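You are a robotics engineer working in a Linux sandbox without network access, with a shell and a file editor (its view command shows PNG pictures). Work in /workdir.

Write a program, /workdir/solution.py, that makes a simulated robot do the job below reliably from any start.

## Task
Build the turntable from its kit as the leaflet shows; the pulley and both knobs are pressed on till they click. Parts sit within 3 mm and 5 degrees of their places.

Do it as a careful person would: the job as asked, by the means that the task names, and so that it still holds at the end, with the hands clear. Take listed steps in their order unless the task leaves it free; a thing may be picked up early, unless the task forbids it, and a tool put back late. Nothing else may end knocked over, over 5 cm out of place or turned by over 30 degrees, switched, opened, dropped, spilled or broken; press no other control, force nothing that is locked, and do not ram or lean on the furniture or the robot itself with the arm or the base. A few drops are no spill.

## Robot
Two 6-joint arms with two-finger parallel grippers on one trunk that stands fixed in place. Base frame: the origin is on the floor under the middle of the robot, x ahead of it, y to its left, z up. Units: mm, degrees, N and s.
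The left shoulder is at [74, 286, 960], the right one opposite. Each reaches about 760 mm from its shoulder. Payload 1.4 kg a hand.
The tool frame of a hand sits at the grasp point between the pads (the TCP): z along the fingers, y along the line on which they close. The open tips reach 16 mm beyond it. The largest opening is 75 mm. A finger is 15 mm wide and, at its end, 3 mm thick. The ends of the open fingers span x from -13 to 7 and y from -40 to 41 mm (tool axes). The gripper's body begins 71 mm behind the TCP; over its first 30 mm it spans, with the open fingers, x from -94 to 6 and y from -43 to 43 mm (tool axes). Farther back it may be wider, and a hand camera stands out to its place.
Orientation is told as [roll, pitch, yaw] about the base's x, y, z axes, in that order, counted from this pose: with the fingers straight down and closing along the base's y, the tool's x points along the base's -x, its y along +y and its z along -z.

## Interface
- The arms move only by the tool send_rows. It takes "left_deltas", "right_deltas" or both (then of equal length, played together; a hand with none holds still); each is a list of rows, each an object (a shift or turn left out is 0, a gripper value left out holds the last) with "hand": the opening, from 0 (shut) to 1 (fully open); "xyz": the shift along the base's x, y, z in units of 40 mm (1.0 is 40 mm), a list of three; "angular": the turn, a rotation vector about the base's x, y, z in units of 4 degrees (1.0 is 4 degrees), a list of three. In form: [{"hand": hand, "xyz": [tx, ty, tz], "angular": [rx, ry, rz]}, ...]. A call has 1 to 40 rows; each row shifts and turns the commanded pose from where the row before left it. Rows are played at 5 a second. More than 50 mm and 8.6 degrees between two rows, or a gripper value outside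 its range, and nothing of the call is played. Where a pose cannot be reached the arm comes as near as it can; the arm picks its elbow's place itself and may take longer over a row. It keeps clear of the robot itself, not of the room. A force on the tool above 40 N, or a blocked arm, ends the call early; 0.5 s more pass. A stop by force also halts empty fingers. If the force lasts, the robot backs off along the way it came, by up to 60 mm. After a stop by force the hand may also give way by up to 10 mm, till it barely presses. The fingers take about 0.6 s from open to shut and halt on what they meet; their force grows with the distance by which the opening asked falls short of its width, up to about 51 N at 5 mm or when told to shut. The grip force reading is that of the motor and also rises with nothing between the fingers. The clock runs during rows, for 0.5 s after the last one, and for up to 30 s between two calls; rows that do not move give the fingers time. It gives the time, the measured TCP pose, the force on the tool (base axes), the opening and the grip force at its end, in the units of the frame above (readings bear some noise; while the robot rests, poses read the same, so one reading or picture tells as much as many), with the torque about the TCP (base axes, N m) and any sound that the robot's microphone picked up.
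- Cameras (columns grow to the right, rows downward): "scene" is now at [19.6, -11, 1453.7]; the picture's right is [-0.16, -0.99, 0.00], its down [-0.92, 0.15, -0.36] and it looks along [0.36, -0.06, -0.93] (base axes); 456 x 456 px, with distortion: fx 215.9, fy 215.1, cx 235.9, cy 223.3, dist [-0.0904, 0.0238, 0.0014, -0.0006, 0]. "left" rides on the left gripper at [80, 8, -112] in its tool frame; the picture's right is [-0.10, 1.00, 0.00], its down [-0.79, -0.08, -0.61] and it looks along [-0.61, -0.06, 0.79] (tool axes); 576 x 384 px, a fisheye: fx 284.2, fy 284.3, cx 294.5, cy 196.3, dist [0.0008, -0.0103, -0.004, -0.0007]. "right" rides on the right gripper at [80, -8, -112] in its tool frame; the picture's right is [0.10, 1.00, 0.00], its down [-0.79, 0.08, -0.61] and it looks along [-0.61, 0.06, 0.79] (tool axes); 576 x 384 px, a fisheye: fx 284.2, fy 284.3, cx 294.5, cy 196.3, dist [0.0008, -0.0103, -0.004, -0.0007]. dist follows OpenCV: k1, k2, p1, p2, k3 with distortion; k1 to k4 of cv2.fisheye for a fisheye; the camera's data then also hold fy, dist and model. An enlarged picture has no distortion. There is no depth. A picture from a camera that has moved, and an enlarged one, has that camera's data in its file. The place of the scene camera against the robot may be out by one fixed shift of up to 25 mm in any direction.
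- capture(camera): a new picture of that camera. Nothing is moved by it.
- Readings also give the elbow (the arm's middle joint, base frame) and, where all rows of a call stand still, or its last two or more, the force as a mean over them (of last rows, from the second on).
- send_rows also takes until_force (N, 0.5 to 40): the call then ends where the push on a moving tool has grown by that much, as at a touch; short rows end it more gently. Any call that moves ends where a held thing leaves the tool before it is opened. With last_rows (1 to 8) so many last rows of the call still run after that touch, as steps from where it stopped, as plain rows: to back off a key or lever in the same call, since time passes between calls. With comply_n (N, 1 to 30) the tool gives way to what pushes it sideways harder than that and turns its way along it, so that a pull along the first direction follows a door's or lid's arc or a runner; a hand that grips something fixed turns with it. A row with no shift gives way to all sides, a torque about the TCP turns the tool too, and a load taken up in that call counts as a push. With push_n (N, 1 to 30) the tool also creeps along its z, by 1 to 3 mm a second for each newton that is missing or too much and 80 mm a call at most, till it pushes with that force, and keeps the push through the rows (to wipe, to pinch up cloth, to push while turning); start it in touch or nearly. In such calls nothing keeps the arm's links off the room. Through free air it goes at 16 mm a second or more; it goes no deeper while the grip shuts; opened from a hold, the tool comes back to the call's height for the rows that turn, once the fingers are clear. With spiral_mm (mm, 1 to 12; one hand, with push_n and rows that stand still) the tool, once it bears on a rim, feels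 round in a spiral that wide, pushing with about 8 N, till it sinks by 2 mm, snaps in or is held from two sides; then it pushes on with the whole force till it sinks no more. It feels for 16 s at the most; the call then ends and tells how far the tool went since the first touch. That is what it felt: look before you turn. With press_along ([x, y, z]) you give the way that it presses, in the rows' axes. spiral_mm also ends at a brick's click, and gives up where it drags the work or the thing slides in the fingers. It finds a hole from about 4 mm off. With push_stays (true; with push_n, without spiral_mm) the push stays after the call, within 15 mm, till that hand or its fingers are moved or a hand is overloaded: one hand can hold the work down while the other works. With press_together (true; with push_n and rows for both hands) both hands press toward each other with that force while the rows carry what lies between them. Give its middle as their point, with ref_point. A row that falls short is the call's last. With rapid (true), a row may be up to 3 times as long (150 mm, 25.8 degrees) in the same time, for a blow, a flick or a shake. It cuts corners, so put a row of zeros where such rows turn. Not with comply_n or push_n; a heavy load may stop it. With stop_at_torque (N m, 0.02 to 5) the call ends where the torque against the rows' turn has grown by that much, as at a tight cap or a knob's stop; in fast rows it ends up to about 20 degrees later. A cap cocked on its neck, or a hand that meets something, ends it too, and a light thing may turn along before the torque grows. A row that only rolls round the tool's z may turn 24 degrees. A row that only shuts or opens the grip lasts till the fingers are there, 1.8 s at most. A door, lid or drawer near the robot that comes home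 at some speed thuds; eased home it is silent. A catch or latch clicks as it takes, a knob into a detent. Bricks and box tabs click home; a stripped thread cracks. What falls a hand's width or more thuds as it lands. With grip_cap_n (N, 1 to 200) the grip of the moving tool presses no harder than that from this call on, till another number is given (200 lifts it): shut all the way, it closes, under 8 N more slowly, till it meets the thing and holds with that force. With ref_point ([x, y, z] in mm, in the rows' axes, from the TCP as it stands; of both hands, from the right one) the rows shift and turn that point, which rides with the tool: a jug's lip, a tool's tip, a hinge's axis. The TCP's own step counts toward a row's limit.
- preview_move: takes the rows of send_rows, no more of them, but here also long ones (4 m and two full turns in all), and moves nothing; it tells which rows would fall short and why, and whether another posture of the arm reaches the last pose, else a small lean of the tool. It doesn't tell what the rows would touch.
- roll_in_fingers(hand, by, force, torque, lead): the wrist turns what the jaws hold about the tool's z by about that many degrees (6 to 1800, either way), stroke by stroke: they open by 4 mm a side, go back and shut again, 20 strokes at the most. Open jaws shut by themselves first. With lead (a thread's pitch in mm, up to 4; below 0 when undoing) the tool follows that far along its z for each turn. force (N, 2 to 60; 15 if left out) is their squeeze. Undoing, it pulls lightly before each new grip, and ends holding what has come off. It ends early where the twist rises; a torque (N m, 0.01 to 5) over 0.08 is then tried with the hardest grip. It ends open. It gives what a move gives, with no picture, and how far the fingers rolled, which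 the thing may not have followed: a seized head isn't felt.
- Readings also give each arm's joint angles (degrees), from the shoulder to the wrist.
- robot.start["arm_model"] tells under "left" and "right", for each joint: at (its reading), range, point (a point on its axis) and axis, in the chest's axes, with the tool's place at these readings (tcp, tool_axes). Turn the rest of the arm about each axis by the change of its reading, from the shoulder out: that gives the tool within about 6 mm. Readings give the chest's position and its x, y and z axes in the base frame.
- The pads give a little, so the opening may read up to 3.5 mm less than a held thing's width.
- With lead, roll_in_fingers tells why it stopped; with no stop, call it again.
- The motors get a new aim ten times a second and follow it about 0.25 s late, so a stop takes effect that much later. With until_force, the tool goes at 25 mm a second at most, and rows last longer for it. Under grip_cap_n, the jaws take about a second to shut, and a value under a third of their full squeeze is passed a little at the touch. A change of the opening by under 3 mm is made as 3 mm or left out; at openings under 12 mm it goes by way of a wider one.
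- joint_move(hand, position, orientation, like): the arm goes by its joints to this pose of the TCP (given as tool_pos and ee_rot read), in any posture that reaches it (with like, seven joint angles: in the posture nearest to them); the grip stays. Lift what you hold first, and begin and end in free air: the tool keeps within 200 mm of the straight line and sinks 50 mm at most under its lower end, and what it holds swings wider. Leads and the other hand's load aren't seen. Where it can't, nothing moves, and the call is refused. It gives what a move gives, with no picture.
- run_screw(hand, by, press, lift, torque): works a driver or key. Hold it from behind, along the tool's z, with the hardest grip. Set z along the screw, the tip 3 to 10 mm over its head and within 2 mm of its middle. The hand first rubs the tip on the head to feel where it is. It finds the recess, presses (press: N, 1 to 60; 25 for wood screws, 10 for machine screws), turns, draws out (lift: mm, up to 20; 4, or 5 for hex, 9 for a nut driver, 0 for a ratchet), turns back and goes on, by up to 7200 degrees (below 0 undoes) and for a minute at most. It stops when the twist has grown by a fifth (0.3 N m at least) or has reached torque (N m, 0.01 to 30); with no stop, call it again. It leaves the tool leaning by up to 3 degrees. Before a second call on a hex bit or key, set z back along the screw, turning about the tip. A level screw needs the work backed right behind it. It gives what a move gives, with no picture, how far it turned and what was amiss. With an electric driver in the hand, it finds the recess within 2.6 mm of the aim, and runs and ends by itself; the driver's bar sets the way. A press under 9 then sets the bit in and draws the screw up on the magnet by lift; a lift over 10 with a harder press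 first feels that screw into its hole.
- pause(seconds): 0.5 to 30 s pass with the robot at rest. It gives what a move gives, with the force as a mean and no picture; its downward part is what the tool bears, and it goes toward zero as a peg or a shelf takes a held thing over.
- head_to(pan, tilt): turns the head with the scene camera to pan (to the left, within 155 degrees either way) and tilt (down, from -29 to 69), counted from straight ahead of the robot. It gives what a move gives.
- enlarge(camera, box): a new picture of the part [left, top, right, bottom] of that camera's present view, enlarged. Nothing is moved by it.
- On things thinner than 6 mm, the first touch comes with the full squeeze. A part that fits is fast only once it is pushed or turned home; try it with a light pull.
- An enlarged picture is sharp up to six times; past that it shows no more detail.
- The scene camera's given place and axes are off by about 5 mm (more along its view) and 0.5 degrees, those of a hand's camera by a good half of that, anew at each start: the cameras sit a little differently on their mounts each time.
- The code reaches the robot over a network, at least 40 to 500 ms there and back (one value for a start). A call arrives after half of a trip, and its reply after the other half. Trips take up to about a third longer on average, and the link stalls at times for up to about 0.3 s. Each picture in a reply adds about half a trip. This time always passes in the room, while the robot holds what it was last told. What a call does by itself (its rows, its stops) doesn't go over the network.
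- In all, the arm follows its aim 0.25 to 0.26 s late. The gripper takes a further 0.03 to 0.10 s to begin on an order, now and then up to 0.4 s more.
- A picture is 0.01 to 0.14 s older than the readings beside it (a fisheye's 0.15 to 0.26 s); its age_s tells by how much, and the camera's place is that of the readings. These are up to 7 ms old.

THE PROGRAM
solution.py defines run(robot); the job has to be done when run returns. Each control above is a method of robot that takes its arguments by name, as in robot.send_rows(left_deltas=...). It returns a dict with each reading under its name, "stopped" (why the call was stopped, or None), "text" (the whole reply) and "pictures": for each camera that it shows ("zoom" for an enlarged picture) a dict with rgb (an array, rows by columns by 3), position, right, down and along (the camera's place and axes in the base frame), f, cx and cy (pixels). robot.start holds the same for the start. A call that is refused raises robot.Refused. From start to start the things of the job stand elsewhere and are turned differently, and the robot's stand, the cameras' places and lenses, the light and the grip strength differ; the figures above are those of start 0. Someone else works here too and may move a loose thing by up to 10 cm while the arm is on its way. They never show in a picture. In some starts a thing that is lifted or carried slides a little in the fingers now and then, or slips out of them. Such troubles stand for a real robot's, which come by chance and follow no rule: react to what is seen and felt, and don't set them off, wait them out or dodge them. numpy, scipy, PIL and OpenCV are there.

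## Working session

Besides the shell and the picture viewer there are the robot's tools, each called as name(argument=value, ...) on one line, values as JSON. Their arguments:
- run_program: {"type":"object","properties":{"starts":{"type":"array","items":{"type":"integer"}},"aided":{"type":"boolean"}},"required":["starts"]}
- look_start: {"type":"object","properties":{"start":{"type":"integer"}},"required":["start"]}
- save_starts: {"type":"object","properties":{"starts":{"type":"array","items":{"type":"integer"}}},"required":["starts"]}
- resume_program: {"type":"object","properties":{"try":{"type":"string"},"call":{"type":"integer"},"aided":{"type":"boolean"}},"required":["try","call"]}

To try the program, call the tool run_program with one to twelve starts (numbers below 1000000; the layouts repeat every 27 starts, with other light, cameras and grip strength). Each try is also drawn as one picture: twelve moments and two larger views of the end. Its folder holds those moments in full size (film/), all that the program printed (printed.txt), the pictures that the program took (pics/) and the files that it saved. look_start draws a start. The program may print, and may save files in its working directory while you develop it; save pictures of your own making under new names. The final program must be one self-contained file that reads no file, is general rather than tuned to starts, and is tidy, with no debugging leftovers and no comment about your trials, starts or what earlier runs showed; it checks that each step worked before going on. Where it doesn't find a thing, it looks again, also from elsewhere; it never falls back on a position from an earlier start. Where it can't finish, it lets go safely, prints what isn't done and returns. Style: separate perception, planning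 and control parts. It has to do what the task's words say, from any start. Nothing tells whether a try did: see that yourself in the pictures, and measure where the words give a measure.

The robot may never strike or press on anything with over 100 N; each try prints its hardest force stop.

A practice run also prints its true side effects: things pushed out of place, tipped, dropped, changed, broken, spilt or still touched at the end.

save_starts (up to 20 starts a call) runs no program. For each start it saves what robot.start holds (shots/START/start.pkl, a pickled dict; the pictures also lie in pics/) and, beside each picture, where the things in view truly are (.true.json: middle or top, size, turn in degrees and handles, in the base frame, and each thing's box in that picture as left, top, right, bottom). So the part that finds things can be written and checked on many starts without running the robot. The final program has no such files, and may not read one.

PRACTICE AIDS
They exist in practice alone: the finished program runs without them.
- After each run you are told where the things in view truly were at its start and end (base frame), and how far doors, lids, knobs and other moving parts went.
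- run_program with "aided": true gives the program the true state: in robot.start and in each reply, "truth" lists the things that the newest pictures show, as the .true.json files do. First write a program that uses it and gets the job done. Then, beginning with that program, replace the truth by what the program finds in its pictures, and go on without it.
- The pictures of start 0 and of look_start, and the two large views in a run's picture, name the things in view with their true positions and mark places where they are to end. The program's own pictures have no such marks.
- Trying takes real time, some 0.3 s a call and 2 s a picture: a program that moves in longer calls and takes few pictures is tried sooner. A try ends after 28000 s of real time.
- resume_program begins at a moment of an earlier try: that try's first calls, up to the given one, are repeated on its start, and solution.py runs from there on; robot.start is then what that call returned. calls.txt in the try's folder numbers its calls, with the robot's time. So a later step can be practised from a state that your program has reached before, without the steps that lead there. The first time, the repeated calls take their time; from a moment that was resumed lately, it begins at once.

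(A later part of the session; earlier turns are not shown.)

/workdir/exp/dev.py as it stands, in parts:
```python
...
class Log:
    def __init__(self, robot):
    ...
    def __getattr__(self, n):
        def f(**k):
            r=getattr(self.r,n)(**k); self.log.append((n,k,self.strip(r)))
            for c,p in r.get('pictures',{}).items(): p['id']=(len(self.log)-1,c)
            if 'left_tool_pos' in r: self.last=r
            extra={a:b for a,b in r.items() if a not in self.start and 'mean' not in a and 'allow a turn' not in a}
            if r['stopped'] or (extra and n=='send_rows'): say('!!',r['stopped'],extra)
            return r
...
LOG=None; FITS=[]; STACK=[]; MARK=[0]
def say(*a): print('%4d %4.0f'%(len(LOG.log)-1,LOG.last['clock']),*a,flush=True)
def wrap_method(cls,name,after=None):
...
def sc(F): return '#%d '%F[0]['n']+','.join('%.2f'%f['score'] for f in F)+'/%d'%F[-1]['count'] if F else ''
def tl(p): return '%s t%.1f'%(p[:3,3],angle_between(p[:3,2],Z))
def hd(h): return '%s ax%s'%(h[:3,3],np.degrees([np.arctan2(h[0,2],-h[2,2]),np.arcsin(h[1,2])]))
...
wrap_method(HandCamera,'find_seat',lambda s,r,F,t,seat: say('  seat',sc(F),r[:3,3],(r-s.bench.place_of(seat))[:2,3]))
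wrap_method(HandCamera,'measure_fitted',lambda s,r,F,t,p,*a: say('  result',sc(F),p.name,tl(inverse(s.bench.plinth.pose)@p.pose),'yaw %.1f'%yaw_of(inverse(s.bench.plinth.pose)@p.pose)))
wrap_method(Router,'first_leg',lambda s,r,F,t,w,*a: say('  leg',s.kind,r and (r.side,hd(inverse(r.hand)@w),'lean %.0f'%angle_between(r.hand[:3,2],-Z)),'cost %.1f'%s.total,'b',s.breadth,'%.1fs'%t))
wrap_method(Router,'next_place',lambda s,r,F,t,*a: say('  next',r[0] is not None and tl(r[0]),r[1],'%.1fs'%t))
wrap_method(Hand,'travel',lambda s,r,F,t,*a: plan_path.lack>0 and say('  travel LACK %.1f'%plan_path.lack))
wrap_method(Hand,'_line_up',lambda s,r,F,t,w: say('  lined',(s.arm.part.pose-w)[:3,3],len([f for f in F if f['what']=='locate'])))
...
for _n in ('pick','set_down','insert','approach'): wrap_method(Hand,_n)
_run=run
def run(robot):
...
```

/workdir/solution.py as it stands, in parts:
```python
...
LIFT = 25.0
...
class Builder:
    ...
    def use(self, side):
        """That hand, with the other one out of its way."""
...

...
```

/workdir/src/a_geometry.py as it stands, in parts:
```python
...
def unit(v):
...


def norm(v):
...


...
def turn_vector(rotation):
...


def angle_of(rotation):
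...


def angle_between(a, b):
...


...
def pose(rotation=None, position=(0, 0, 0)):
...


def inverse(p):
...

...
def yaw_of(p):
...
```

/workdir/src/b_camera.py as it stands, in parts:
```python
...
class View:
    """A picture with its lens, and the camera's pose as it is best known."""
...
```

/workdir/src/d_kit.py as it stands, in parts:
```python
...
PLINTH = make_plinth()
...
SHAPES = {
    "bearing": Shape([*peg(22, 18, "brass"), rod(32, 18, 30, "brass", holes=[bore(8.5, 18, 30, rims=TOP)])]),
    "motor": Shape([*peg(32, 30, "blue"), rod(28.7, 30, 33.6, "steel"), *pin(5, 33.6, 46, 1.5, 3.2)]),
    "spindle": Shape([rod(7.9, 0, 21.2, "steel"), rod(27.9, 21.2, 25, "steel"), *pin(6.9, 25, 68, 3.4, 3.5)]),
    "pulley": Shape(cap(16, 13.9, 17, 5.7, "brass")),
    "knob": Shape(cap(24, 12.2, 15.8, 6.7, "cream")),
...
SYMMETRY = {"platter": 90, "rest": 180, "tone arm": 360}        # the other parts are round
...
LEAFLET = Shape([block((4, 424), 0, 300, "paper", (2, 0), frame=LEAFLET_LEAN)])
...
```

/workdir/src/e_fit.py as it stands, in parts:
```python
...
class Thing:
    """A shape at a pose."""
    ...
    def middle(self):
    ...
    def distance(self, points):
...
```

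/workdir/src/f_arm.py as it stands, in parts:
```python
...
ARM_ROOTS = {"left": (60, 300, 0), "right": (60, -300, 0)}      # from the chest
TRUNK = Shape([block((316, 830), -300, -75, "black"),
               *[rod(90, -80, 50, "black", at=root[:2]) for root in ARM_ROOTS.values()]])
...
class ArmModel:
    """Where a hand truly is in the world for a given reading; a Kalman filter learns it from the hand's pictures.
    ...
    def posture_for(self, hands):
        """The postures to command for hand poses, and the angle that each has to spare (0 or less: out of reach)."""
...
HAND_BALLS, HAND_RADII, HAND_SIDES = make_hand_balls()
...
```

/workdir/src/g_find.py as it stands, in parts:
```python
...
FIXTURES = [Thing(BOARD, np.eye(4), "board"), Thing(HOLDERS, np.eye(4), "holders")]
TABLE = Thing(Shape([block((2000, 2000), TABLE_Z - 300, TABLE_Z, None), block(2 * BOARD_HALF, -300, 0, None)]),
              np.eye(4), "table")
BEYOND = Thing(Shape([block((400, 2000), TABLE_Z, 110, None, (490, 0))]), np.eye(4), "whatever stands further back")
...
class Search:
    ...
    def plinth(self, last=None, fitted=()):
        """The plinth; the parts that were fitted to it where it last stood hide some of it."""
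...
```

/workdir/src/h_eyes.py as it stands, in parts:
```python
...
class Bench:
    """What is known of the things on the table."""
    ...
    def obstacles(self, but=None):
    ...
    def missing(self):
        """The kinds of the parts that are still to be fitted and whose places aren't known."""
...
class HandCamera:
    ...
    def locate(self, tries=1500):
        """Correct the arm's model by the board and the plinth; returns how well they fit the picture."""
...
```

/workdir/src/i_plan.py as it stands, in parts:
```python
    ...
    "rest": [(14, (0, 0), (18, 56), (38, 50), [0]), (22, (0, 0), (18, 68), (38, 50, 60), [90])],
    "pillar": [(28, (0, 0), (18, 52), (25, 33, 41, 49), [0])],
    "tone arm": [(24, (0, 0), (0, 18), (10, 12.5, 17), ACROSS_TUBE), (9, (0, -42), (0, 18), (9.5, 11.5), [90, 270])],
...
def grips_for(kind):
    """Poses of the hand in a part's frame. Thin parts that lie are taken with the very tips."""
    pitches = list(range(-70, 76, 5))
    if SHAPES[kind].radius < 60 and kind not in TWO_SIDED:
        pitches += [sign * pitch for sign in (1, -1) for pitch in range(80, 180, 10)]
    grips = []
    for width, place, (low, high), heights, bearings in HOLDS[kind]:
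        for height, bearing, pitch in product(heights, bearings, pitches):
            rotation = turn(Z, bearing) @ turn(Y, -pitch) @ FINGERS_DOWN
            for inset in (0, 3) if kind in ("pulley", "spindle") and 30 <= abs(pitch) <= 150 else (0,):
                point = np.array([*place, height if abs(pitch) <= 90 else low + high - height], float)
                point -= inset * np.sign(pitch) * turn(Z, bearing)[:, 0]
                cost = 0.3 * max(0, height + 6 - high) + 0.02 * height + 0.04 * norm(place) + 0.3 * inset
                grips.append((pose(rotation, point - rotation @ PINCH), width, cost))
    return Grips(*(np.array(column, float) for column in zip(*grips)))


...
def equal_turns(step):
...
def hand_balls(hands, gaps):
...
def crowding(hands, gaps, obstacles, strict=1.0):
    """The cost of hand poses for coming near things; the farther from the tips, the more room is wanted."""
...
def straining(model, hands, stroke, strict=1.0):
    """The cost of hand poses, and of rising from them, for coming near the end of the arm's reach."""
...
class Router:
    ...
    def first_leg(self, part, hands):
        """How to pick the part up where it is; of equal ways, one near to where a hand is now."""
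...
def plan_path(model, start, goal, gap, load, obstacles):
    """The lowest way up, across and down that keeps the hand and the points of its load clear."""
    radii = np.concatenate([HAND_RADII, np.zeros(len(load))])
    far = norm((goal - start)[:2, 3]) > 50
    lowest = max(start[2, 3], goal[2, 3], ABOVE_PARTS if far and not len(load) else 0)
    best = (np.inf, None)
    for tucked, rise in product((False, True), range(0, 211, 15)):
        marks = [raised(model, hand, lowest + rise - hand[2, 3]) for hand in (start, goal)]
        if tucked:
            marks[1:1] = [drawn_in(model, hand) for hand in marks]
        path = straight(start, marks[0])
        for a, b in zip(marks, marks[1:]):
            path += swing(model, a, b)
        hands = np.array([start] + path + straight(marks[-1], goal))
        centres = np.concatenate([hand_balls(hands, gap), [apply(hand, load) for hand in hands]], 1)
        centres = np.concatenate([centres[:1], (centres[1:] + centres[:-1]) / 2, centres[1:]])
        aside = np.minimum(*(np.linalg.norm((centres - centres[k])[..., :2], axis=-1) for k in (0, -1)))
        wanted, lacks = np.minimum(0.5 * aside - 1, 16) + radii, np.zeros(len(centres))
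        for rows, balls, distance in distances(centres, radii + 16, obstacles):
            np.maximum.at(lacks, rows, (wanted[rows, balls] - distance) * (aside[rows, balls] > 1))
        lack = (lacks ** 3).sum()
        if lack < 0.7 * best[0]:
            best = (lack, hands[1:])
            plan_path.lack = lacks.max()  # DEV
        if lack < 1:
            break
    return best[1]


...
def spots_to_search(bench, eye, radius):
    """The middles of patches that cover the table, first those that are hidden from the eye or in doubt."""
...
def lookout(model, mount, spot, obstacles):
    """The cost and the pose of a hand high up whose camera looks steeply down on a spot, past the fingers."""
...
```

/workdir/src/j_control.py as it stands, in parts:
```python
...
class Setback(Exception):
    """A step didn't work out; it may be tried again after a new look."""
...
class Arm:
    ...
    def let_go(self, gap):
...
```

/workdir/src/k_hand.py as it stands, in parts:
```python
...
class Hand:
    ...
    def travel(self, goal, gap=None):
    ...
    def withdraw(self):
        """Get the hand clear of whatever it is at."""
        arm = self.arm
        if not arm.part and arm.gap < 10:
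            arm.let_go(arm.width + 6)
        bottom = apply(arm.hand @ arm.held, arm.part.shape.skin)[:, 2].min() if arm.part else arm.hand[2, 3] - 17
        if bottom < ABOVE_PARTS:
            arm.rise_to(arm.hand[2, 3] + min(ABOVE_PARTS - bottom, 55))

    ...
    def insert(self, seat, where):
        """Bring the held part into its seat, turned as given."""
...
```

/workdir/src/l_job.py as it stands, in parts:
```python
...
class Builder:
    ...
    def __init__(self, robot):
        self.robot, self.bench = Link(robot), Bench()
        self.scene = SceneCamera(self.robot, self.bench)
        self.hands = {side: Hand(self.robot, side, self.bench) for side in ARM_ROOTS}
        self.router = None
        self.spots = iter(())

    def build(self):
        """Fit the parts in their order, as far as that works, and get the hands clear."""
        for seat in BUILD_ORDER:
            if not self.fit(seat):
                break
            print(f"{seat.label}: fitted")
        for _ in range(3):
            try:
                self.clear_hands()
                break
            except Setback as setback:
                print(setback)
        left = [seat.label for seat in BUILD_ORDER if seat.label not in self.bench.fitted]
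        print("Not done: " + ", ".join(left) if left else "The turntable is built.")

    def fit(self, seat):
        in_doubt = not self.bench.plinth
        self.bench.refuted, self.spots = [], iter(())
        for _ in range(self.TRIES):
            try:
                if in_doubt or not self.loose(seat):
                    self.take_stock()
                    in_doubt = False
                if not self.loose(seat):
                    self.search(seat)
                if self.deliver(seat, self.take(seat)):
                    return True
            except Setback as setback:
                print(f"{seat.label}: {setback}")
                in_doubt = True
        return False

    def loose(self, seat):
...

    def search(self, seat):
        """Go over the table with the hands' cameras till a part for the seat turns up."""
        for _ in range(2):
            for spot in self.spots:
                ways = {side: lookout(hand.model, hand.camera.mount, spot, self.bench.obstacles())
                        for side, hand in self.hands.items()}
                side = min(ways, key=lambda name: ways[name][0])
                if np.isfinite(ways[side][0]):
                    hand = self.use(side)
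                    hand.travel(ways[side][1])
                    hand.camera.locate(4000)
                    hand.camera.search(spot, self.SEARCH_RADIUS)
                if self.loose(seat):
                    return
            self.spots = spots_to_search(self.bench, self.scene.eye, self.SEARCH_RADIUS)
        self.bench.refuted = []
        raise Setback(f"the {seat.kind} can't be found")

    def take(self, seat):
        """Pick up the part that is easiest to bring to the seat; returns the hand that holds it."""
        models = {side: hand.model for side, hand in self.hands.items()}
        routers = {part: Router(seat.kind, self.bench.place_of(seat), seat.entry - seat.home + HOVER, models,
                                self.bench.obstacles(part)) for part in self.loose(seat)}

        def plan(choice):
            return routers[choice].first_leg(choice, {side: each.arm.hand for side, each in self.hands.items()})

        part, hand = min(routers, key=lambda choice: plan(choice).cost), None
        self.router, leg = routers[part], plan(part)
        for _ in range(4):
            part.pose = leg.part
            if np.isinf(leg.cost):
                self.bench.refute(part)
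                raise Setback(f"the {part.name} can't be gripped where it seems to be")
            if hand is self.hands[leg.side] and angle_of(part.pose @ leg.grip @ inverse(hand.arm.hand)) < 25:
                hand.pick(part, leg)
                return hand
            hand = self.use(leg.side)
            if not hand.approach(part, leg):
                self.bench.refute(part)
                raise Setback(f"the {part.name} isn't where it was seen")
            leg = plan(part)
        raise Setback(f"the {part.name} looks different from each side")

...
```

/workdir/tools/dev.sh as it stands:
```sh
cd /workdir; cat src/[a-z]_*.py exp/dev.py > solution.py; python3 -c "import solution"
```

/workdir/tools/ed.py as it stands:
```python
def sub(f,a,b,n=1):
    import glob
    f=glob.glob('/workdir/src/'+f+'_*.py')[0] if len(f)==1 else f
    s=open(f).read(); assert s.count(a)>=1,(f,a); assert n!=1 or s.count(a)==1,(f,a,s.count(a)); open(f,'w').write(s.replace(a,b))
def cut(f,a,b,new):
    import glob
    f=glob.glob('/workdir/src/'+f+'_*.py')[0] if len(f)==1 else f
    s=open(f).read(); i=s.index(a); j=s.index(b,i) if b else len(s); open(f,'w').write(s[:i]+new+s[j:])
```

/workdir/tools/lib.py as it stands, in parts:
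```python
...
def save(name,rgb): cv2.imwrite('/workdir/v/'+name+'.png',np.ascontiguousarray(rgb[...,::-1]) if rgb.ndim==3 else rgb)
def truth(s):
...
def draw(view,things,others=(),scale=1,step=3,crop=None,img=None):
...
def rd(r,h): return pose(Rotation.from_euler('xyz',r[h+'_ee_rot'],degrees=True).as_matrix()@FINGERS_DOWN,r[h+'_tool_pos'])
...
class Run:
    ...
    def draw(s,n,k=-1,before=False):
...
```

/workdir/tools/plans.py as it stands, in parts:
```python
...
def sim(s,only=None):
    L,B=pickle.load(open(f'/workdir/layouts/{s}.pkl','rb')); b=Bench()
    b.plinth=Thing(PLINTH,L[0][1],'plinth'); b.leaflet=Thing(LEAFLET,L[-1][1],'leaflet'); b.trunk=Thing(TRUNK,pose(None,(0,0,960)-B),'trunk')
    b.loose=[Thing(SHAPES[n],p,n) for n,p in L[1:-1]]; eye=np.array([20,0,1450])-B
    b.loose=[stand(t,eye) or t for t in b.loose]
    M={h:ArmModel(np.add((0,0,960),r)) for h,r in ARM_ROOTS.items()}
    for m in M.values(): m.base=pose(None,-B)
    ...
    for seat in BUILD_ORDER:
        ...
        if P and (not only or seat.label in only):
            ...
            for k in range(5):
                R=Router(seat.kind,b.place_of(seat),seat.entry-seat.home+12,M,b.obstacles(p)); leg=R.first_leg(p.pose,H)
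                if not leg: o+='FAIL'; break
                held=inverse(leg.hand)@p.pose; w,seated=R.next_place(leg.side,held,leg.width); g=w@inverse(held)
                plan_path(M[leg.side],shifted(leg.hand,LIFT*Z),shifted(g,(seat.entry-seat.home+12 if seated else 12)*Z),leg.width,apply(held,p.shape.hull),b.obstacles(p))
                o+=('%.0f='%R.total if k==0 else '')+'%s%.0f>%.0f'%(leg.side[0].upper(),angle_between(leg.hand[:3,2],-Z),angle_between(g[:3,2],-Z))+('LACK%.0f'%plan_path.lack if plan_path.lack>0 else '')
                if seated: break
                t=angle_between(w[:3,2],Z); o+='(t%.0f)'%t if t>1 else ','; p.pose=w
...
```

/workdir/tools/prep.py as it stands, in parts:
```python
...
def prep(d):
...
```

```bash
cd /workdir && python3 - <<'E'
exec(open('tools/ed.py').read())
sub('l','''        self.spots = iter(())\n\n    def build''','''\n    def build''')
sub('l','''        in_doubt = not self.bench.plinth
        self.bench.refuted, self.spots = [], iter(())
''','''        in_doubt, spots = False, self.spots()
        self.bench.refuted = []
''')
sub('l','''                if not self.loose(seat):
                    self.search(seat)
''','''                if not (self.loose(seat) or self.search(seat, spots)):
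                    print(f"{seat.label}: can't be found")
                    break
''')
cut('l','    def search(self, seat):','    def take(self','''    def spots(self):
        """Places to look at: twice over the table, the second time with an open mind."""
        for _ in range(2):
            yield from spots_to_search(self.bench, self.scene.eye, self.SEARCH_RADIUS)
            self.bench.refuted = []

    def search(self, seat, spots):
        """Look at one spot after the other with the hands' cameras; returns whether a part for the seat turned up."""
        for spot in spots:
            ways = {side: lookout(hand.model, hand.camera.mount, spot, self.bench.obstacles())
                    for side, hand in self.hands.items()}
            side = min(ways, key=lambda name: ways[name][0])
            if np.isfinite(ways[side][0]):
                hand = self.use(side)
                hand.travel(ways[side][1])
                hand.camera.locate(4000)
                hand.camera.search(spot, self.SEARCH_RADIUS)
            if self.loose(seat):
                return True
        return False

''')
sub('k','arm.let_go(arm.width + 6)','arm.let_go(arm.gap + 14)')
f='exp/dev.py'
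sub(f,"'allow a turn' not in a}","'allow a turn' not in a and a!='truth'}")
sub(f,"if r['stopped'] or (extra and n=='send_rows')","if r['stopped'] or 'heard' in r or (extra and n=='send_rows')")
cut(f,"wrap_method(Router,'first_leg'","_run=run","""wrap_method(Router,'first_leg',lambda s,r,F,t,w,*a: say('  leg',s.kind,r.side,hd(inverse(r.grip)),'lean %.0f'%angle_between((r.part@r.grip)[:3,2],-Z),'cost %.1f'%r.cost,'b',s.breadth,'%.1fs'%t))
wrap_method(Router,'next_place',lambda s,r,F,t,side,held,*a: say('  next',r[0] is not None and tl(r[0])+' lean %.0f'%angle_between((r[0]@inverse(held))[:3,2],-Z),r[1],'%.1fs'%t))
wrap_method(Hand,'travel',lambda s,r,F,t,*a: plan_path.lack>1 and say('  travel LACK %.1f'%plan_path.lack))
wrap_method(Hand,'_line_up',lambda s,r,F,t,w: say('  lined',(s.arm.part.pose-w)[:3,3],np.degrees(turn_vector((s.arm.part.pose@inverse(w))[:3,:3])),len([f for f in F if f['what']=='locate'])))
wrap_method(Hand,'_lower',lambda s,r,F,t,w,h: say('  lower to %.1f at'%(h-w[2,3]),(s.arm.part.pose-w)[:3,3],np.degrees(turn_vector((s.arm.part.pose@inverse(w))[:3,:3])),'F',s.arm.force,'CLICK' if s.robot.clicked else ''))
wrap_method(Hand,'_press',lambda s,r,F,t: say('  press',r,'F',s.arm.force,'over',(s.arm.read-s.arm.aim)[:3,3]))
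wrap_method(Hand,'check_fit',lambda s,r,F,t,p,w: say('  check',p.name,r,sc([f for f in F if f['what']!='locate']),(p.pose-w)[:3,3],'%.1f'%angle_of(p.pose@inverse(w))))
wrap_method(HandCamera,'search',lambda s,r,F,t,spot,*a: say('  SEARCH',spot,'%.0fs'%t,'; '.join('%s %s t%.0f %.2f'%(p.name,p.middle.round().astype(int),angle_between(p.pose[:3,2],Z),p.merit) for p in s.bench.loose if norm(p.seen_from-s.wide.eye)<1),'MISSING',s.bench.missing()))
wrap_method(Arm,'feel_in',lambda s,r,F,t,*a: say('  SPIRAL'))
wrap_method(Arm,'grip',lambda s,r,F,t,*a: say('  grip',s.gap,LOG.last[s.side+'_gripper_force'],hd(s.held)))
for _n in ('pick','set_down','insert','approach'): wrap_method(Hand,_n)
_se=Setback.__init__
def _setback(s,*a): Exception.__init__(s,*a); say('SETBACK',*a)
Setback.__init__=_setback
""")
sub(f,"wrap_method(HandCamera,'measure_fitted',lambda s,r,F,t,p,*a: say('  result',sc(F),p.name,tl(inverse(s.bench.plinth.pose)@p.pose),'yaw %.1f'%yaw_of(inverse(s.bench.plinth.pose)@p.pose)))","wrap_method(HandCamera,'measure_fitted')")
f='tools/plans.py'
sub(f,"leg=R.first_leg(p.pose,H)\n                if not leg: o+='FAIL'; break\n                held=inverse(leg.hand)@p.pose;","leg=R.first_leg(p,H)\n                if np.isinf(leg.cost): o+='FAIL'; break\n                p.pose=leg.part; LH=leg.part@leg.grip; held=inverse(leg.grip);")
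sub(f,"leg.hand","LH",2); sub(f,"R.total","leg.cost"); sub(f,"plan_path.lack>0","plan_path.lack>1")
E
sh tools/dev.sh; export OMP_NUM_THREADS=1; time (ls layouts | sed 's/.pkl//' | sort -n | xargs -P2 -n1 python3 tools/plans.py 2>&1 | sort -n)
```

```text
0 3s bearin:2=R0>0 motor:4=R25>25 spindl:1=R0>0 pulley:3=R25>25 tonekn:1=R0>0 idler:4=R20>20 platte:3=L0>0 mat:3=L15>15 rest:1=R0>0 pillar:1=R0>0 tonear:1=R5>5 weight:1=R5>5 ring:3=R15>15
1 15s bearin:4=L20>20 motor:5=R25>25 spindl:3=R25>25 pulley:3=R25>25 tonekn:2=R0>0 volume:4=R35>35 idler:6=R35>35 platte:3=L5>5 mat:6=L40>40 rest:12=R10>10,L35>35 pillar:4=L35>35 tonear:11=R10>10,L35>35 weight:3=R25>25 ring:14=R22>35,L30>30
2 15s bearin:4=R20>20 motor:8=R50>50 spindl:3=R25>25 pulley:2=L15>15 tonekn:2=L15>15 volume:13=R11>50(t30)R0>0 idler:7=R45>45 platte:3=L5>5 mat:5=L30>30 rest:1=R0>0 pillar:5=R45>45 tonear:2=R20>20 weight:2=L25>25 ring:4=R25>25
3 4s bearin:5=R25>25 motor:7=R40>40 spindl:2=L20>20 pulley:4=R35>35 tonekn:13=R23>35,L30>30 volume:2=R5>5 idler:7=R40>40 platte:4=L15>15 mat:5=L35>35 rest:2=R10>10 pillar:1=R0>0 tonear:6=R30>30 weight:3=R30>30 ring:6=R21>70
4 9s bearin:4=R10>10 motor:2=R0>0 spindl:2=R20>20 pulley:1=R0>0 tonekn:2=R0>30 volume:10=R0>0,L35>35 idler:5=R30>30 platte:5=L25>25 mat:5=L35>35 rest:9=R0>0,L20>20 pillar:3=R30>30 tonear:7=R35>35 weight:2=R25>25 ring:5=R34>35
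6 3s bearin:3=R0>0 motor:4=L15>15 spindl:3=R25>25 pulley:5=R40>40 tonekn:1=L5>5 volume:2=R0>0 idler:4=R35>35 platte:3=L0>0 mat:4=L20>20 rest:1=R0>0 pillar:8=L50>50 tonear:2=R15>15 weight:2=R6>20 ring:3=R12>25
7 3s bearin:7=R24>60 motor:7=R40>40 spindl:3=R30>30 pulley:4=R35>35 tonekn:7=L50>50 volume:5=R40>40 idler:8=R50>50 platte:5=L30>30 mat:5=L35>35 rest:2=R5>5 pillar:1=R0>0 tonear:3=R30>30 weight:3=R35>35 ring:2=R5>5
8 2s bearin:4=R20>20 motor:6=R35>35 spindl:3=R25>25 pulley:4=R30>30 tonekn:7=R45>45 volume:6=R45>45 idler:7=R35>35 platte:8=L45>45 mat:7=L45>45 rest:2=R10>10 pillar:4=R35>35 tonear:8=R30>30 weight:2=R25>25 ring:1=R0>0
9 27s bearin:4=R20>20 motor:3=L5>5 spindl:3=R25>25 pulley:14=R21>45(t20)L0>0 tonekn:3=R30>30 volume:1=R0>0 idler:3=L0>0 platte:3=L0>0 mat:3=L0>0 rest:1=R0>0 pillar:2=L20>20 tonear:4=R35>35 weight:3=R25>25 ring:3=R20>20
10 3s bearin:4=R20>20 motor:6=L35>35 spindl:3=R25>25 pulley:6=R41>50 tonekn:3=L25>25 volume:4=R35>35 idler:5=L25>25 platte:3=L5>5 mat:4=L20>20 rest:1=R0>0 pillar:FAIL tonear:2=R20>20 weight:2=R25>25 ring:3=R25>25
11 17s bearin:2=R0>0 motor:4=L20>20 spindl:1=R0>0 pulley:2=R20>20 tonekn:1=R0>0 volume:14=R18>40(t30)R0>0 idler:3=R0>0 platte:3=L10>10 mat:4=L20>20 rest:1=R0>0 pillar:1=R0>0 tonear:1=R5>5 weight:1=R0>0 ring:2=R10>10
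12 3s bearin:3=R5>5 motor:8=R45>45 spindl:2=R10>10 pulley:4=R30>30 tonekn:3=R17>45 volume:2=R5>5 idler:8=R13>45 platte:4=L20>20 mat:4=L25>25 rest:1=R0>0 pillar:3=R35>35 tonear:2=R0>0 weight:2=R15>15 ring:2=R5>5
13 14s bearin:2=L0>0 motor:8=R39>50 spindl:21=L12>4(t104)L34>70 pulley:5=L35>35 tonekn:1=R0>0 volume:2=R5>5 idler:6=R35>35 platte:3=L0>0 mat:4=L25>25 rest:1=R0>0 pillar:1=R0>0 tonear:2=R15>15 weight:1=R5>5 ring:3=R20>20
14 15s bearin:5=R30>30 motor:2=R0>0 spindl:3=L25>25 pulley:1=R5>5 tonekn:5=R40>40 volume:11=R27>5,L25>25 idler:3=R5>5 platte:5=L30>30 mat:5=L30>30 rest:7=R50>50 pillar:3=R30>30 tonear:9=R15>15,L0>0 weight:3=R30>30 ring:3=R9>30
16 4s bearin:3=R0>0 motor:2=L0>0 spindl:2=R5>5 pulley:5=R32>40 tonekn:3=R20>20 volume:5=R35>50 idler:6=R35>35 platte:2=L0>0 mat:3=L0>0 rest:1=R0>0 pillar:1=R0>0 tonear:1=R10>10 weight:2=R10>10 ring:3=R15>15
17 12s bearin:4=R25>25 motor:6=R40>40 spindl:3=R25>25 pulley:1=R0>0 tonekn:3=R25>25 volume:9=R0>0,L20>20 idler:5=R23>45 platte:3=L5>5 mat:6=L40>40 rest:9=R10>10,L20>20 pillar:4=R40>40 tonear:11=R35>35,L20>20 weight:3=R25>25 ring:2=L0>0
18 12s bearin:2=R0>0 motor:5=R30>30 spindl:1=R0>0 pulley:6=R19>25 tonekn:1=R5>5 volume:1=R0>0 idler:5=R25>25 platte:4=L20>20 mat:4=L25>25 rest:1=R0>0 pillar:19=R41>40(t90)R30>60 tonear:2=R15>15 weight:1=R0>0 ring:3=R15>15
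19 19s bearin:2=R0>0 motor:16=R10>0(t90)R40>50 spindl:2=R20>20 pulley:3=R20>30 tonekn:1=R0>0 volume:2=R0>0 idler:4=R25>25 platte:4=L0>0 mat:3=L10>10 rest:1=R0>0 pillar:3=R30>30 tonear:1=R5>5 weight:1=R0>0 ring:2=R5>5
20 11s bearin:6=R40>40 motor:9=R0>0,L15>15 spindl:4=R40>40 pulley:14=R36>50,L15>15 tonekn:2=L18>5 volume:6=R37>65 idler:4=L11>20 platte:2=L0>0 mat:5=L30>30 rest:2=R15>15 pillar:2=L20>20 tonear:4=R35>35 weight:4=L35>35 ring:3=R15>35
21 6s bearin:5=R30>30 motor:6=R35>35 spindl:11=R32>70 pulley:4=R30>40 tonekn:2=R0>0 volume:1=R0>0 idler:3=R12>35 platte:2=L0>0 mat:5=L30>30 rest:1=R0>0 pillar:3=R35>35 tonear:2=R5>5 weight:1=R5>5 ring:3=R14>25
real	1m42.826s
user	3m18.559s
sys	0m4.777s
```

```bash
cd /workdir && cat > /tmp/p.py <<'E'
import sys; sys.path.insert(0,'/workdir/tools')
from prep import *
s=10
L,B=pickle.load(open(f'/workdir/layouts/{s}.pkl','rb')); print(B,L[-1][1][:3,3],yaw_of(L[-1][1])); P=[p for n,p in L if n=='pillar'][0]; print(P,[t for t in truth(s) if 'pillar' in t['name'] or 'leaf' in t['name']])
m=ArmModel(np.add((0,0,960),ARM_ROOTS['right'])); m.base=pose(None,-B); G=grips_for('pillar')
H=(P@equal_turns(10)[None]@G.poses[:,None]).reshape(-1,4,4); ok=(H[:,2,2]<-.2)&(abs(H[:,2,1])<.65); st=straining(m,H,LIFT); ok&=np.isfinite(st); H=H[ok]; st=st[ok]
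lf=Thing(LEAFLET,L[-1][1]); C=np.array([crowding(H,np.full(len(H),38.),[o]) for o in (TABLE,BEYOND,lf,Thing(SHAPES['pillar'],P))]).T
for i in np.argsort(st+np.minimum(C,30).sum(1))[:12]: print(H[i,:3,2],H[i,:3,1],H[i,:3,3],'%.1f'%st[i],C[i])
v=prep('006_start10'); save('m',draw(v,[Thing(SHAPES['pillar'],P),lf],FIXTURES,2,crop=220))
E
python3 /tmp/p.py
```

```text
[485.  50. 759.] [199. -49.  -7.] -1.5000000000000002
[[   0.01    0.02    1.    237.28]
 [  -0.      1.     -0.02 -293.03]
 [  -1.      0.      0.01    4.9 ]
 [   0.      0.      0.      1.  ]] [{'name': 'arm pillar', 'centre': [760.0, -244.0, 764.0], 'size': [28.0, 28.0, 74.0], 'yaw': -92.0, 'tilt': 90, 'foot_top_z': [748.0, 780.0], 'box': [357, 305, 362, 320]}]
[ 0.88  0.3  -0.38] [0.01 0.77 0.64] [ 249.96 -296.37    8.62] 0.0 [ inf 0.   0.01 0.03]
[ 0.88  0.3  -0.38] [0.01 0.77 0.64] [ 257.96 -296.54    8.68] 0.1 [ inf 0.   0.01 0.03]
[ 0.88  0.3  -0.38] [0.01 0.77 0.64] [ 265.96 -296.72    8.73] 0.1 [ inf 0.01 0.01 0.04]
[ 0.78  0.4  -0.49] [0.01 0.77 0.64] [ 250.89 -297.26    9.67] 0.1 [ inf 0.   0.   0.03]
[ 0.95  0.2  -0.26] [0.01 0.77 0.64] [ 249.29 -295.39    7.47] 0.0 [ inf 0.   0.07 0.02]
[ 0.78  0.3  -0.55] [0.02 0.87 0.5 ] [ 250.9  -296.39   10.28] 0.1 [ inf 0.   0.04 0.03]
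[ 0.87  0.23 -0.43] [0.02 0.87 0.5 ] [ 249.97 -295.69    9.1 ] 0.0 [ inf 0.   0.17 0.03]
[ 0.95  0.2  -0.26] [0.01 0.77 0.64] [ 257.29 -295.56    7.52] 0.0 [ inf 0.   0.16 0.03]
[ 0.95  0.2  -0.26] [0.01 0.77 0.64] [ 265.29 -295.74    7.57] 0.1 [ inf 0.   0.15 0.04]
[ 0.78  0.4  -0.49] [0.01 0.77 0.64] [ 258.88 -297.43    9.72] 0.2 [ inf 0.07 0.   0.03]
[ 0.87  0.23 -0.43] [0.02 0.87 0.5 ] [ 265.97 -296.04    9.2 ] 0.0 [ inf 0.01 0.25 0.04]
[ 0.87  0.23 -0.43] [0.02 0.87 0.5 ] [ 257.97 -295.86    9.15] 0.0 [ inf 0.   0.3  0.03]
```

View /workdir/v/m.png

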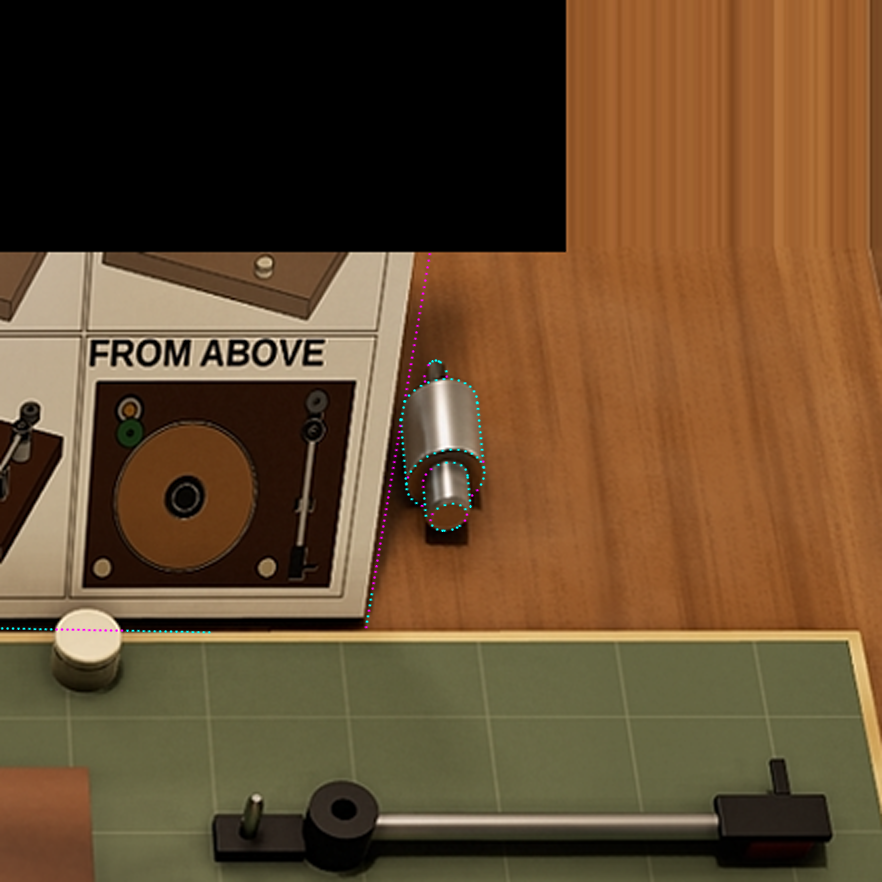

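```bash
cd /workdir && sed -i 's/abs(H\[:,2,1\])<.65/abs(H[:,2,1])<.2/; s/\[:12\]/[:16]/; /^v=prep/d; s/H\[i,:3,2\],H/H[i,:3,2],H[i,2,0].round(1),H/' /tmp/p.py && python3 /tmp/p.py | tail -16
```

```text
[ 0.77 -0.02 -0.64] -0.8 [0.02 1.   0.  ] [ 250.96 -293.33   11.1 ] 0.2 [23.81  0.01   inf  0.03]
[ 0.77 -0.02 -0.64] -0.8 [0.02 1.   0.  ] [ 258.96 -293.51   11.15] 0.7 [23.39  0.12   inf  0.03]
[ 0.94 -0.02 -0.34] -0.9 [0.02 1.   0.  ] [ 249.33 -293.3     8.23] 0.0 [ inf 0.    inf 0.02]
[ 0.94 -0.08 -0.33] -0.9 [ 0.02  0.98 -0.17] [ 249.34 -292.73    8.18] 0.0 [ inf 0.    inf 0.02]
[ 0.94  0.04 -0.33] -0.9 [0.02 0.98 0.17] [ 249.32 -293.86    8.18] 0.0 [ inf 0.    inf 0.02]
[ 0.94 -0.02 -0.34] -0.9 [0.02 1.   0.  ] [ 257.33 -293.47    8.28] 0.0 [ inf 0.    inf 0.03]
[ 0.94 -0.08 -0.33] -0.9 [ 0.02  0.98 -0.17] [ 257.34 -292.91    8.23] 0.0 [ inf 0.    inf 0.03]
[ 0.87 -0.02 -0.49] -0.9 [0.02 1.   0.  ] [ 250.02 -293.31    9.74] 0.0 [ inf 0.    inf 0.03]
[ 0.94  0.04 -0.33] -0.9 [0.02 0.98 0.17] [ 257.32 -294.04    8.23] 0.0 [ inf 0.    inf 0.03]
[ 0.87  0.07 -0.49] -0.9 [0.02 0.98 0.17] [ 250.   -294.14    9.66] 0.0 [ inf 0.    inf 0.03]
[ 0.87 -0.11 -0.49] -0.9 [ 0.02  0.98 -0.17] [ 250.04 -292.49    9.66] 0.0 [ inf 0.    inf 0.03]
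[ 0.87 -0.02 -0.49] -0.9 [0.02 1.   0.  ] [ 258.02 -293.49    9.79] 0.0 [ inf 0.    inf 0.03]
[ 0.87  0.07 -0.49] -0.9 [0.02 0.98 0.17] [ 258.   -294.31    9.72] 0.0 [ inf 0.    inf 0.03]
[ 0.94 -0.02 -0.34] -0.9 [0.02 1.   0.  ] [ 265.33 -293.65    8.33] 0.0 [ inf 0.    inf 0.04]
[ 0.94  0.04 -0.33] -0.9 [0.02 0.98 0.17] [ 265.32 -294.21    8.29] 0.0 [ inf 0.    inf 0.04]
[ 0.87 -0.11 -0.49] -0.9 [ 0.02  0.98 -0.17] [ 258.04 -292.67    9.72] 0.0 [ inf 0.    inf 0.03]
```

```bash
cd /workdir && python3 - <<'E'
exec(open('tools/ed.py').read())
sub('i','''(25, 33, 41, 49), [0])],''','''(23, 31, 39, 47), [0]), (16, (0, 0), (0, 16), (8,), [0])],''')
sub('i','for pitch in range(80, 180, 10)]','for pitch in (*range(80, 180, 10), 125, 135, 145)]')
sub('i','''if kind in ("pulley", "spindle") and 30''','''if width <= 16 and kind not in SYMMETRY and 30''')
E
sed -i 's/abs(H\[:,2,1\])<.2/abs(H[:,2,1])<.55/; s/H=H\[ok\]; st=st\[ok\]/H=H[ok]; st=st[ok]; W=np.repeat(G.widths,36)[ok]/; s/np.full(len(H),38.)/W+10/; s/\[:16\]/[:6]/' /tmp/p.py; python3 /tmp/p.py | tail -6; OMP_NUM_THREADS=1 python3 tools/plans.py 10 pillar &  OMP_NUM_THREADS=1 python3 tools/plans.py 18 pillar; wait
```

```text
[ 0.83  0.27 -0.49] -0.7 [0.02 0.87 0.5 ] [ 252.41 -296.09    9.72] 0.0 [ inf 0.   0.1  0.03]
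[ 0.78  0.3  -0.55] -0.7 [0.02 0.87 0.5 ] [ 252.9  -296.43   10.29] 0.1 [ inf 0.01 0.04 0.03]
[ 0.83  0.27 -0.49] -0.7 [0.02 0.87 0.5 ] [ 260.4  -296.27    9.77] 0.1 [ inf 0.01 0.12 0.03]
[ 0.87  0.23 -0.43] -0.8 [0.02 0.87 0.5 ] [ 251.97 -295.73    9.11] 0.0 [ inf 0.   0.22 0.03]
[ 0.87  0.23 -0.43] -0.8 [0.02 0.87 0.5 ] [ 259.97 -295.91    9.16] 0.0 [ inf 0.   0.3  0.04]
[ 0.87  0.23 -0.43] -0.8 [0.02 0.87 0.5 ] [ 267.97 -296.08    9.22] 0.1 [ inf 0.08 0.23 0.04]
18 14s pillar:18=R41>40(t90)R30>60
10 14s pillar:51=R46>45LACK19(t90)R30>60
```

```bash
cd /workdir && sed -i 's/np.minimum(C,30)/np.minimum(C,300)/; s/equal_turns(10)/equal_turns(5)/; s/G.widths,36/G.widths,72/; s/st\[i\],C\[i\])/st[i],C[i],W[i])/' /tmp/p.py; cat >> /tmp/p.py <<'E'
i=np.argmin(st+np.minimum(C,300).sum(1)); c=hand_balls(H[i],W[i]+10)
for o in (TABLE,lf):
    d=o.distance(c)-HAND_RADII; mg=1.4 + 0.04 * np.linalg.norm(HAND_BALLS - (0, 0, 15), axis=1)
    print([(HAND_BALLS[k].round(),d[k].round(1)) for k in np.argsort(d/mg)[:3]])
print(m.posture_for(H[i]))
E
python3 /tmp/p.py | tail -9
```

```text
[ 0.72  0.17 -0.68] -0.7 [0.02 0.97 0.26] [ 238.45 -295.58   14.3 ] 0.2 [ 0.25  0.    0.04 31.19] 16.0
[ 0.72  0.23 -0.66] -0.7 [0.02 0.94 0.34] [ 238.43 -296.38   14.04] 0.2 [ 0.58  0.    0.01 31.19] 16.0
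[ 0.71  0.11 -0.69] -0.7 [0.02 0.98 0.17] [ 238.47 -294.75   14.48] 0.2 [ 0.14  0.    0.38 31.19] 16.0
[ 0.72  0.28 -0.64] -0.6 [0.02 0.91 0.42] [ 238.42 -297.17   13.72] 0.1 [ 1.46  0.    0.   31.19] 16.0
[ 0.71  0.11 -0.69] -0.7 [0.02 0.98 0.17] [ 238.5  -294.23   11.53] 0.2 [ 0.97  0.    0.48 37.14] 16.0
[ 0.77  0.09 -0.63] -0.8 [0.02 0.98 0.17] [ 237.91 -294.63   13.88] 0.0 [15.38  0.    0.3  26.13] 16.0
[(array([  90.,   -9., -125.]), np.float64(17.9)), (array([ 5., -2., 15.]), np.float64(3.9)), (array([  90.,    9., -125.]), np.float64(22.5))]
[(array([  2.,  10., -33.]), np.float64(10.0)), (array([  1.,  14., -46.]), np.float64(11.9)), (array([-34.,  14., -46.]), np.float64(13.4))]
(array([ 1.78, 75.84, 41.12, 16.33,  8.34, 12.85]), np.float64(10.929669557917924))
```

```bash
cd /workdir && python3 - <<'E'
exec(open('tools/ed.py').read())
sub('i','(0, 16), (8,), [0])]','(0, 16), (10,), [0])]')
sub('i','''            plan_path.lack = lacks.max()  # DEV''','''            plan_path.lack = lacks.max(); plan_path.info = (tucked, rise, centres[lacks.argmax()], aside[lacks.argmax()], wanted[lacks.argmax()], hands)  # DEV''')
sub('tools/plans.py','''                if seated: break''','''                if only and plan_path.lack>1:
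                    tk,ri,c,a,wn,hs=plan_path.info; print(tk,ri,hs[0,:3,3],hs[-1,:3,3],c[24])
                    for ob in b.obstacles(p):
                        l=wn-ob.distance(c); k=l.argmax()
                        if l[k]>1: print(ob.name,k,len(HAND_BALLS),c[k],a[k],l[k])
                if seated: break''')
E
OMP_NUM_THREADS=1 python3 tools/plans.py 10 pillar
```

```text
False 75 [ 236.47 -294.7    39.47] [-101.46 -341.14   35.72] [ 225.25 -299.7   103.92]
whatever stands further back 101 72 [ 297.3  -296.6   102.28] 14.108350356625035 13.35693809500084
10 14s pillar:20=R46>45LACK13(t90)R30>60
```

```bash
cd /workdir && cat > /tmp/s.py <<'E'
import sys; sys.path.insert(0,'/workdir/tools')
from lib import *
s=12
L,B=pickle.load(open(f'/workdir/layouts/{s}.pkl','rb')); b=Bench()
b.plinth=Thing(PLINTH,L[0][1],'plinth'); b.leaflet=Thing(LEAFLET,L[-1][1],'leaflet'); b.trunk=Thing(TRUNK,pose(None,(0,0,960)-B),'trunk')
b.loose=[Thing(SHAPES[n],p,n) for n,p in L[1:-1] if n!='pulley']; eye=np.array([20,0,1450])-B
print([np.array(t['centre'])-B for t in truth(s) if 'pulley' in t['name']],b.plinth.pose[:3,3])
M={h:ArmModel(np.add((0,0,960),r)) for h,r in ARM_ROOTS.items()}
for m in M.values(): m.base=pose(None,-B)
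st=pickle.load(open('shots/0/start.pkl','rb')); mount={h:inverse(rd(st,h))@View(st['pictures'][h]).told for h in M}
t=time.time()
for sp in spots_to_search(b,eye,85):
    W={h:lookout(M[h],mount[h],sp,b.obstacles()) for h in M}; h=min(W,key=lambda k:W[k][0]); H=W[h][1]; C=H@mount[h]; d=sp-C[:3,3]
    print(sp,h,'%.1f'%W[h][0],'steep %.0f dist %.0f'%(angle_between(d,-Z),norm(d)),np.degrees(np.arcsin(unit(d)@C[:3,:2])).round(),M[h].posture_for(H)[0].round(),H[2,3].round())
print(time.time()-t)
E
OMP_NUM_THREADS=1 python3 /tmp/s.py
```

```text
[] [-1.99 17.06  0.  ]
[148.  -3.  26.] right -9.5 steep 33 dist 350 [  0. -21.] [ 15.  20.  97.  29.  11. 103.] 211.0
[130. 165.  26.] left -9.2 steep 24 dist 341 [ -1. -25.] [-30.  40.  52.  67.  11.  66.] 231.0
[  -2. -159.   26.] right -10.9 steep 12 dist 332 [  3. -18.] [ 34.   9. 105.  50. -24. -91.] 219.0
[ 202. -411.    6.] right -8.5 steep 42 dist 324 [ -2. -21.] [-13.  55.  35.  64.  -0. -15.] 178.0
[  58. -285.    6.] right -11.4 steep 2 dist 331 [  2. -17.] [  13.   35.   70.   68.  -21. -100.] 203.0
[-122. -411.    6.] right -11.3 steep 11 dist 330 [ -2. -22.] [ -6.  -2. 115.  60. -16. -79.] 203.0
[-116. -231.    6.] right -11.6 steep 7 dist 333 [ -2. -21.] [ 34.   1. 113.  68. -21. -99.] 205.0
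[ 10. 405.   6.] left -10.4 steep 23 dist 316 [  0. -22.] [-17.  -1. 128.  30.  23.  90.] 172.0
[ 148. -147.   26.] left -9.3 steep 31 dist 333 [ -0. -24.] [-51.  53.  49.  42.  14. 106.] 194.0
[  40. -429.    6.] right -9.5 steep 14 dist 361 [  5. -19.] [-39.  22.  84.  65.  22.  96.] 225.0
[-50.   9.  46.] right -11.3 steep 17 dist 325 [  0. -20.] [  56.    1.  114.   43.  -23. -104.] 224.0
[-146.  189.    6.] left -11.1 steep 9 dist 325 [  2. -22.] [ -6.  -2. 115.  60. -16. -79.] 203.0
[238. 249.   6.] left -8.0 steep 40 dist 317 [  3. -22.] [ -1.  45.  60.  42.  -9. -60.] 175.0
[-164.  -87.   26.] right -10.9 steep 20 dist 335 [  2. -22.] [ -6. -24. 133.  60.  25.  80.] 215.0
[  4. 243.   6.] left -9.9 steep 10 dist 302 [ -3. -16.] [-37.  26.  95.  52.  29.  82.] 170.0
[-158.  411.    6.] left -10.9 steep 18 dist 329 [ -2. -18.] [ 12.   6. 102.  73.   2.  17.] 206.0
[244. 417.   6.] left -8.3 steep 44 dist 339 [ -1. -21.] [ 23.  34.  93.  16. -27. -79.] 156.0
[ 214. -267.    6.] right -9.7 steep 22 dist 372 [ -3. -20.] [ 17.  43.  58.  60. -28. -92.] 219.0
[-2. 99. 26.] left -10.2 steep 9 dist 290 [  3. -19.] [-41.  42.  57.  78.  10.  97.] 189.0
[-170.   69.   26.] right -11.2 steep 13 dist 313 [ -1. -20.] [ 25.   4. 115.  48.  25. 102.] 198.0
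[-182. -303.    6.] right -11.3 steep 16 dist 333 [  1. -19.] [ 33.  17. 106.  79. -28. -51.] 188.0
[-158.  297.    6.] left -11.0 steep 4 dist 306 [ -2. -20.] [-34.  12. 104.  69.  15.  45.] 184.0
[ 280. -417.    6.] right -8.6 steep 37 dist 329 [  3. -18.] [-23.  60.  37.  55.  18.  81.] 166.0
[ 28. -21.  46.] left -9.3 steep 36 dist 321 [  1. -18.] [-30.  51.  35.  77. -14. -31.] 219.0
[ -44. -333.    6.] right -10.6 steep 24 dist 326 [ -0. -18.] [-11.  21.  84.  70.  -2.  -6.] 198.0
[106. 459.   6.] left -9.0 steep 23 dist 289 [  4. -19.] [ 29.  30.  93.  33. -24. -87.] 155.0
[-164. -447.    6.] right -11.0 steep 7 dist 353 [ -1. -22.] [-65.  -2. 111.  67.  19.  87.] 226.0
[106. 291.   6.] left -10.7 steep 19 dist 348 [ -2. -21.] [ 13.  41.  58.  73. -22. -69.] 211.0
9.1260244846344
```

```bash
cd /workdir && sh tools/dev.sh
```

```text
(no output)
```

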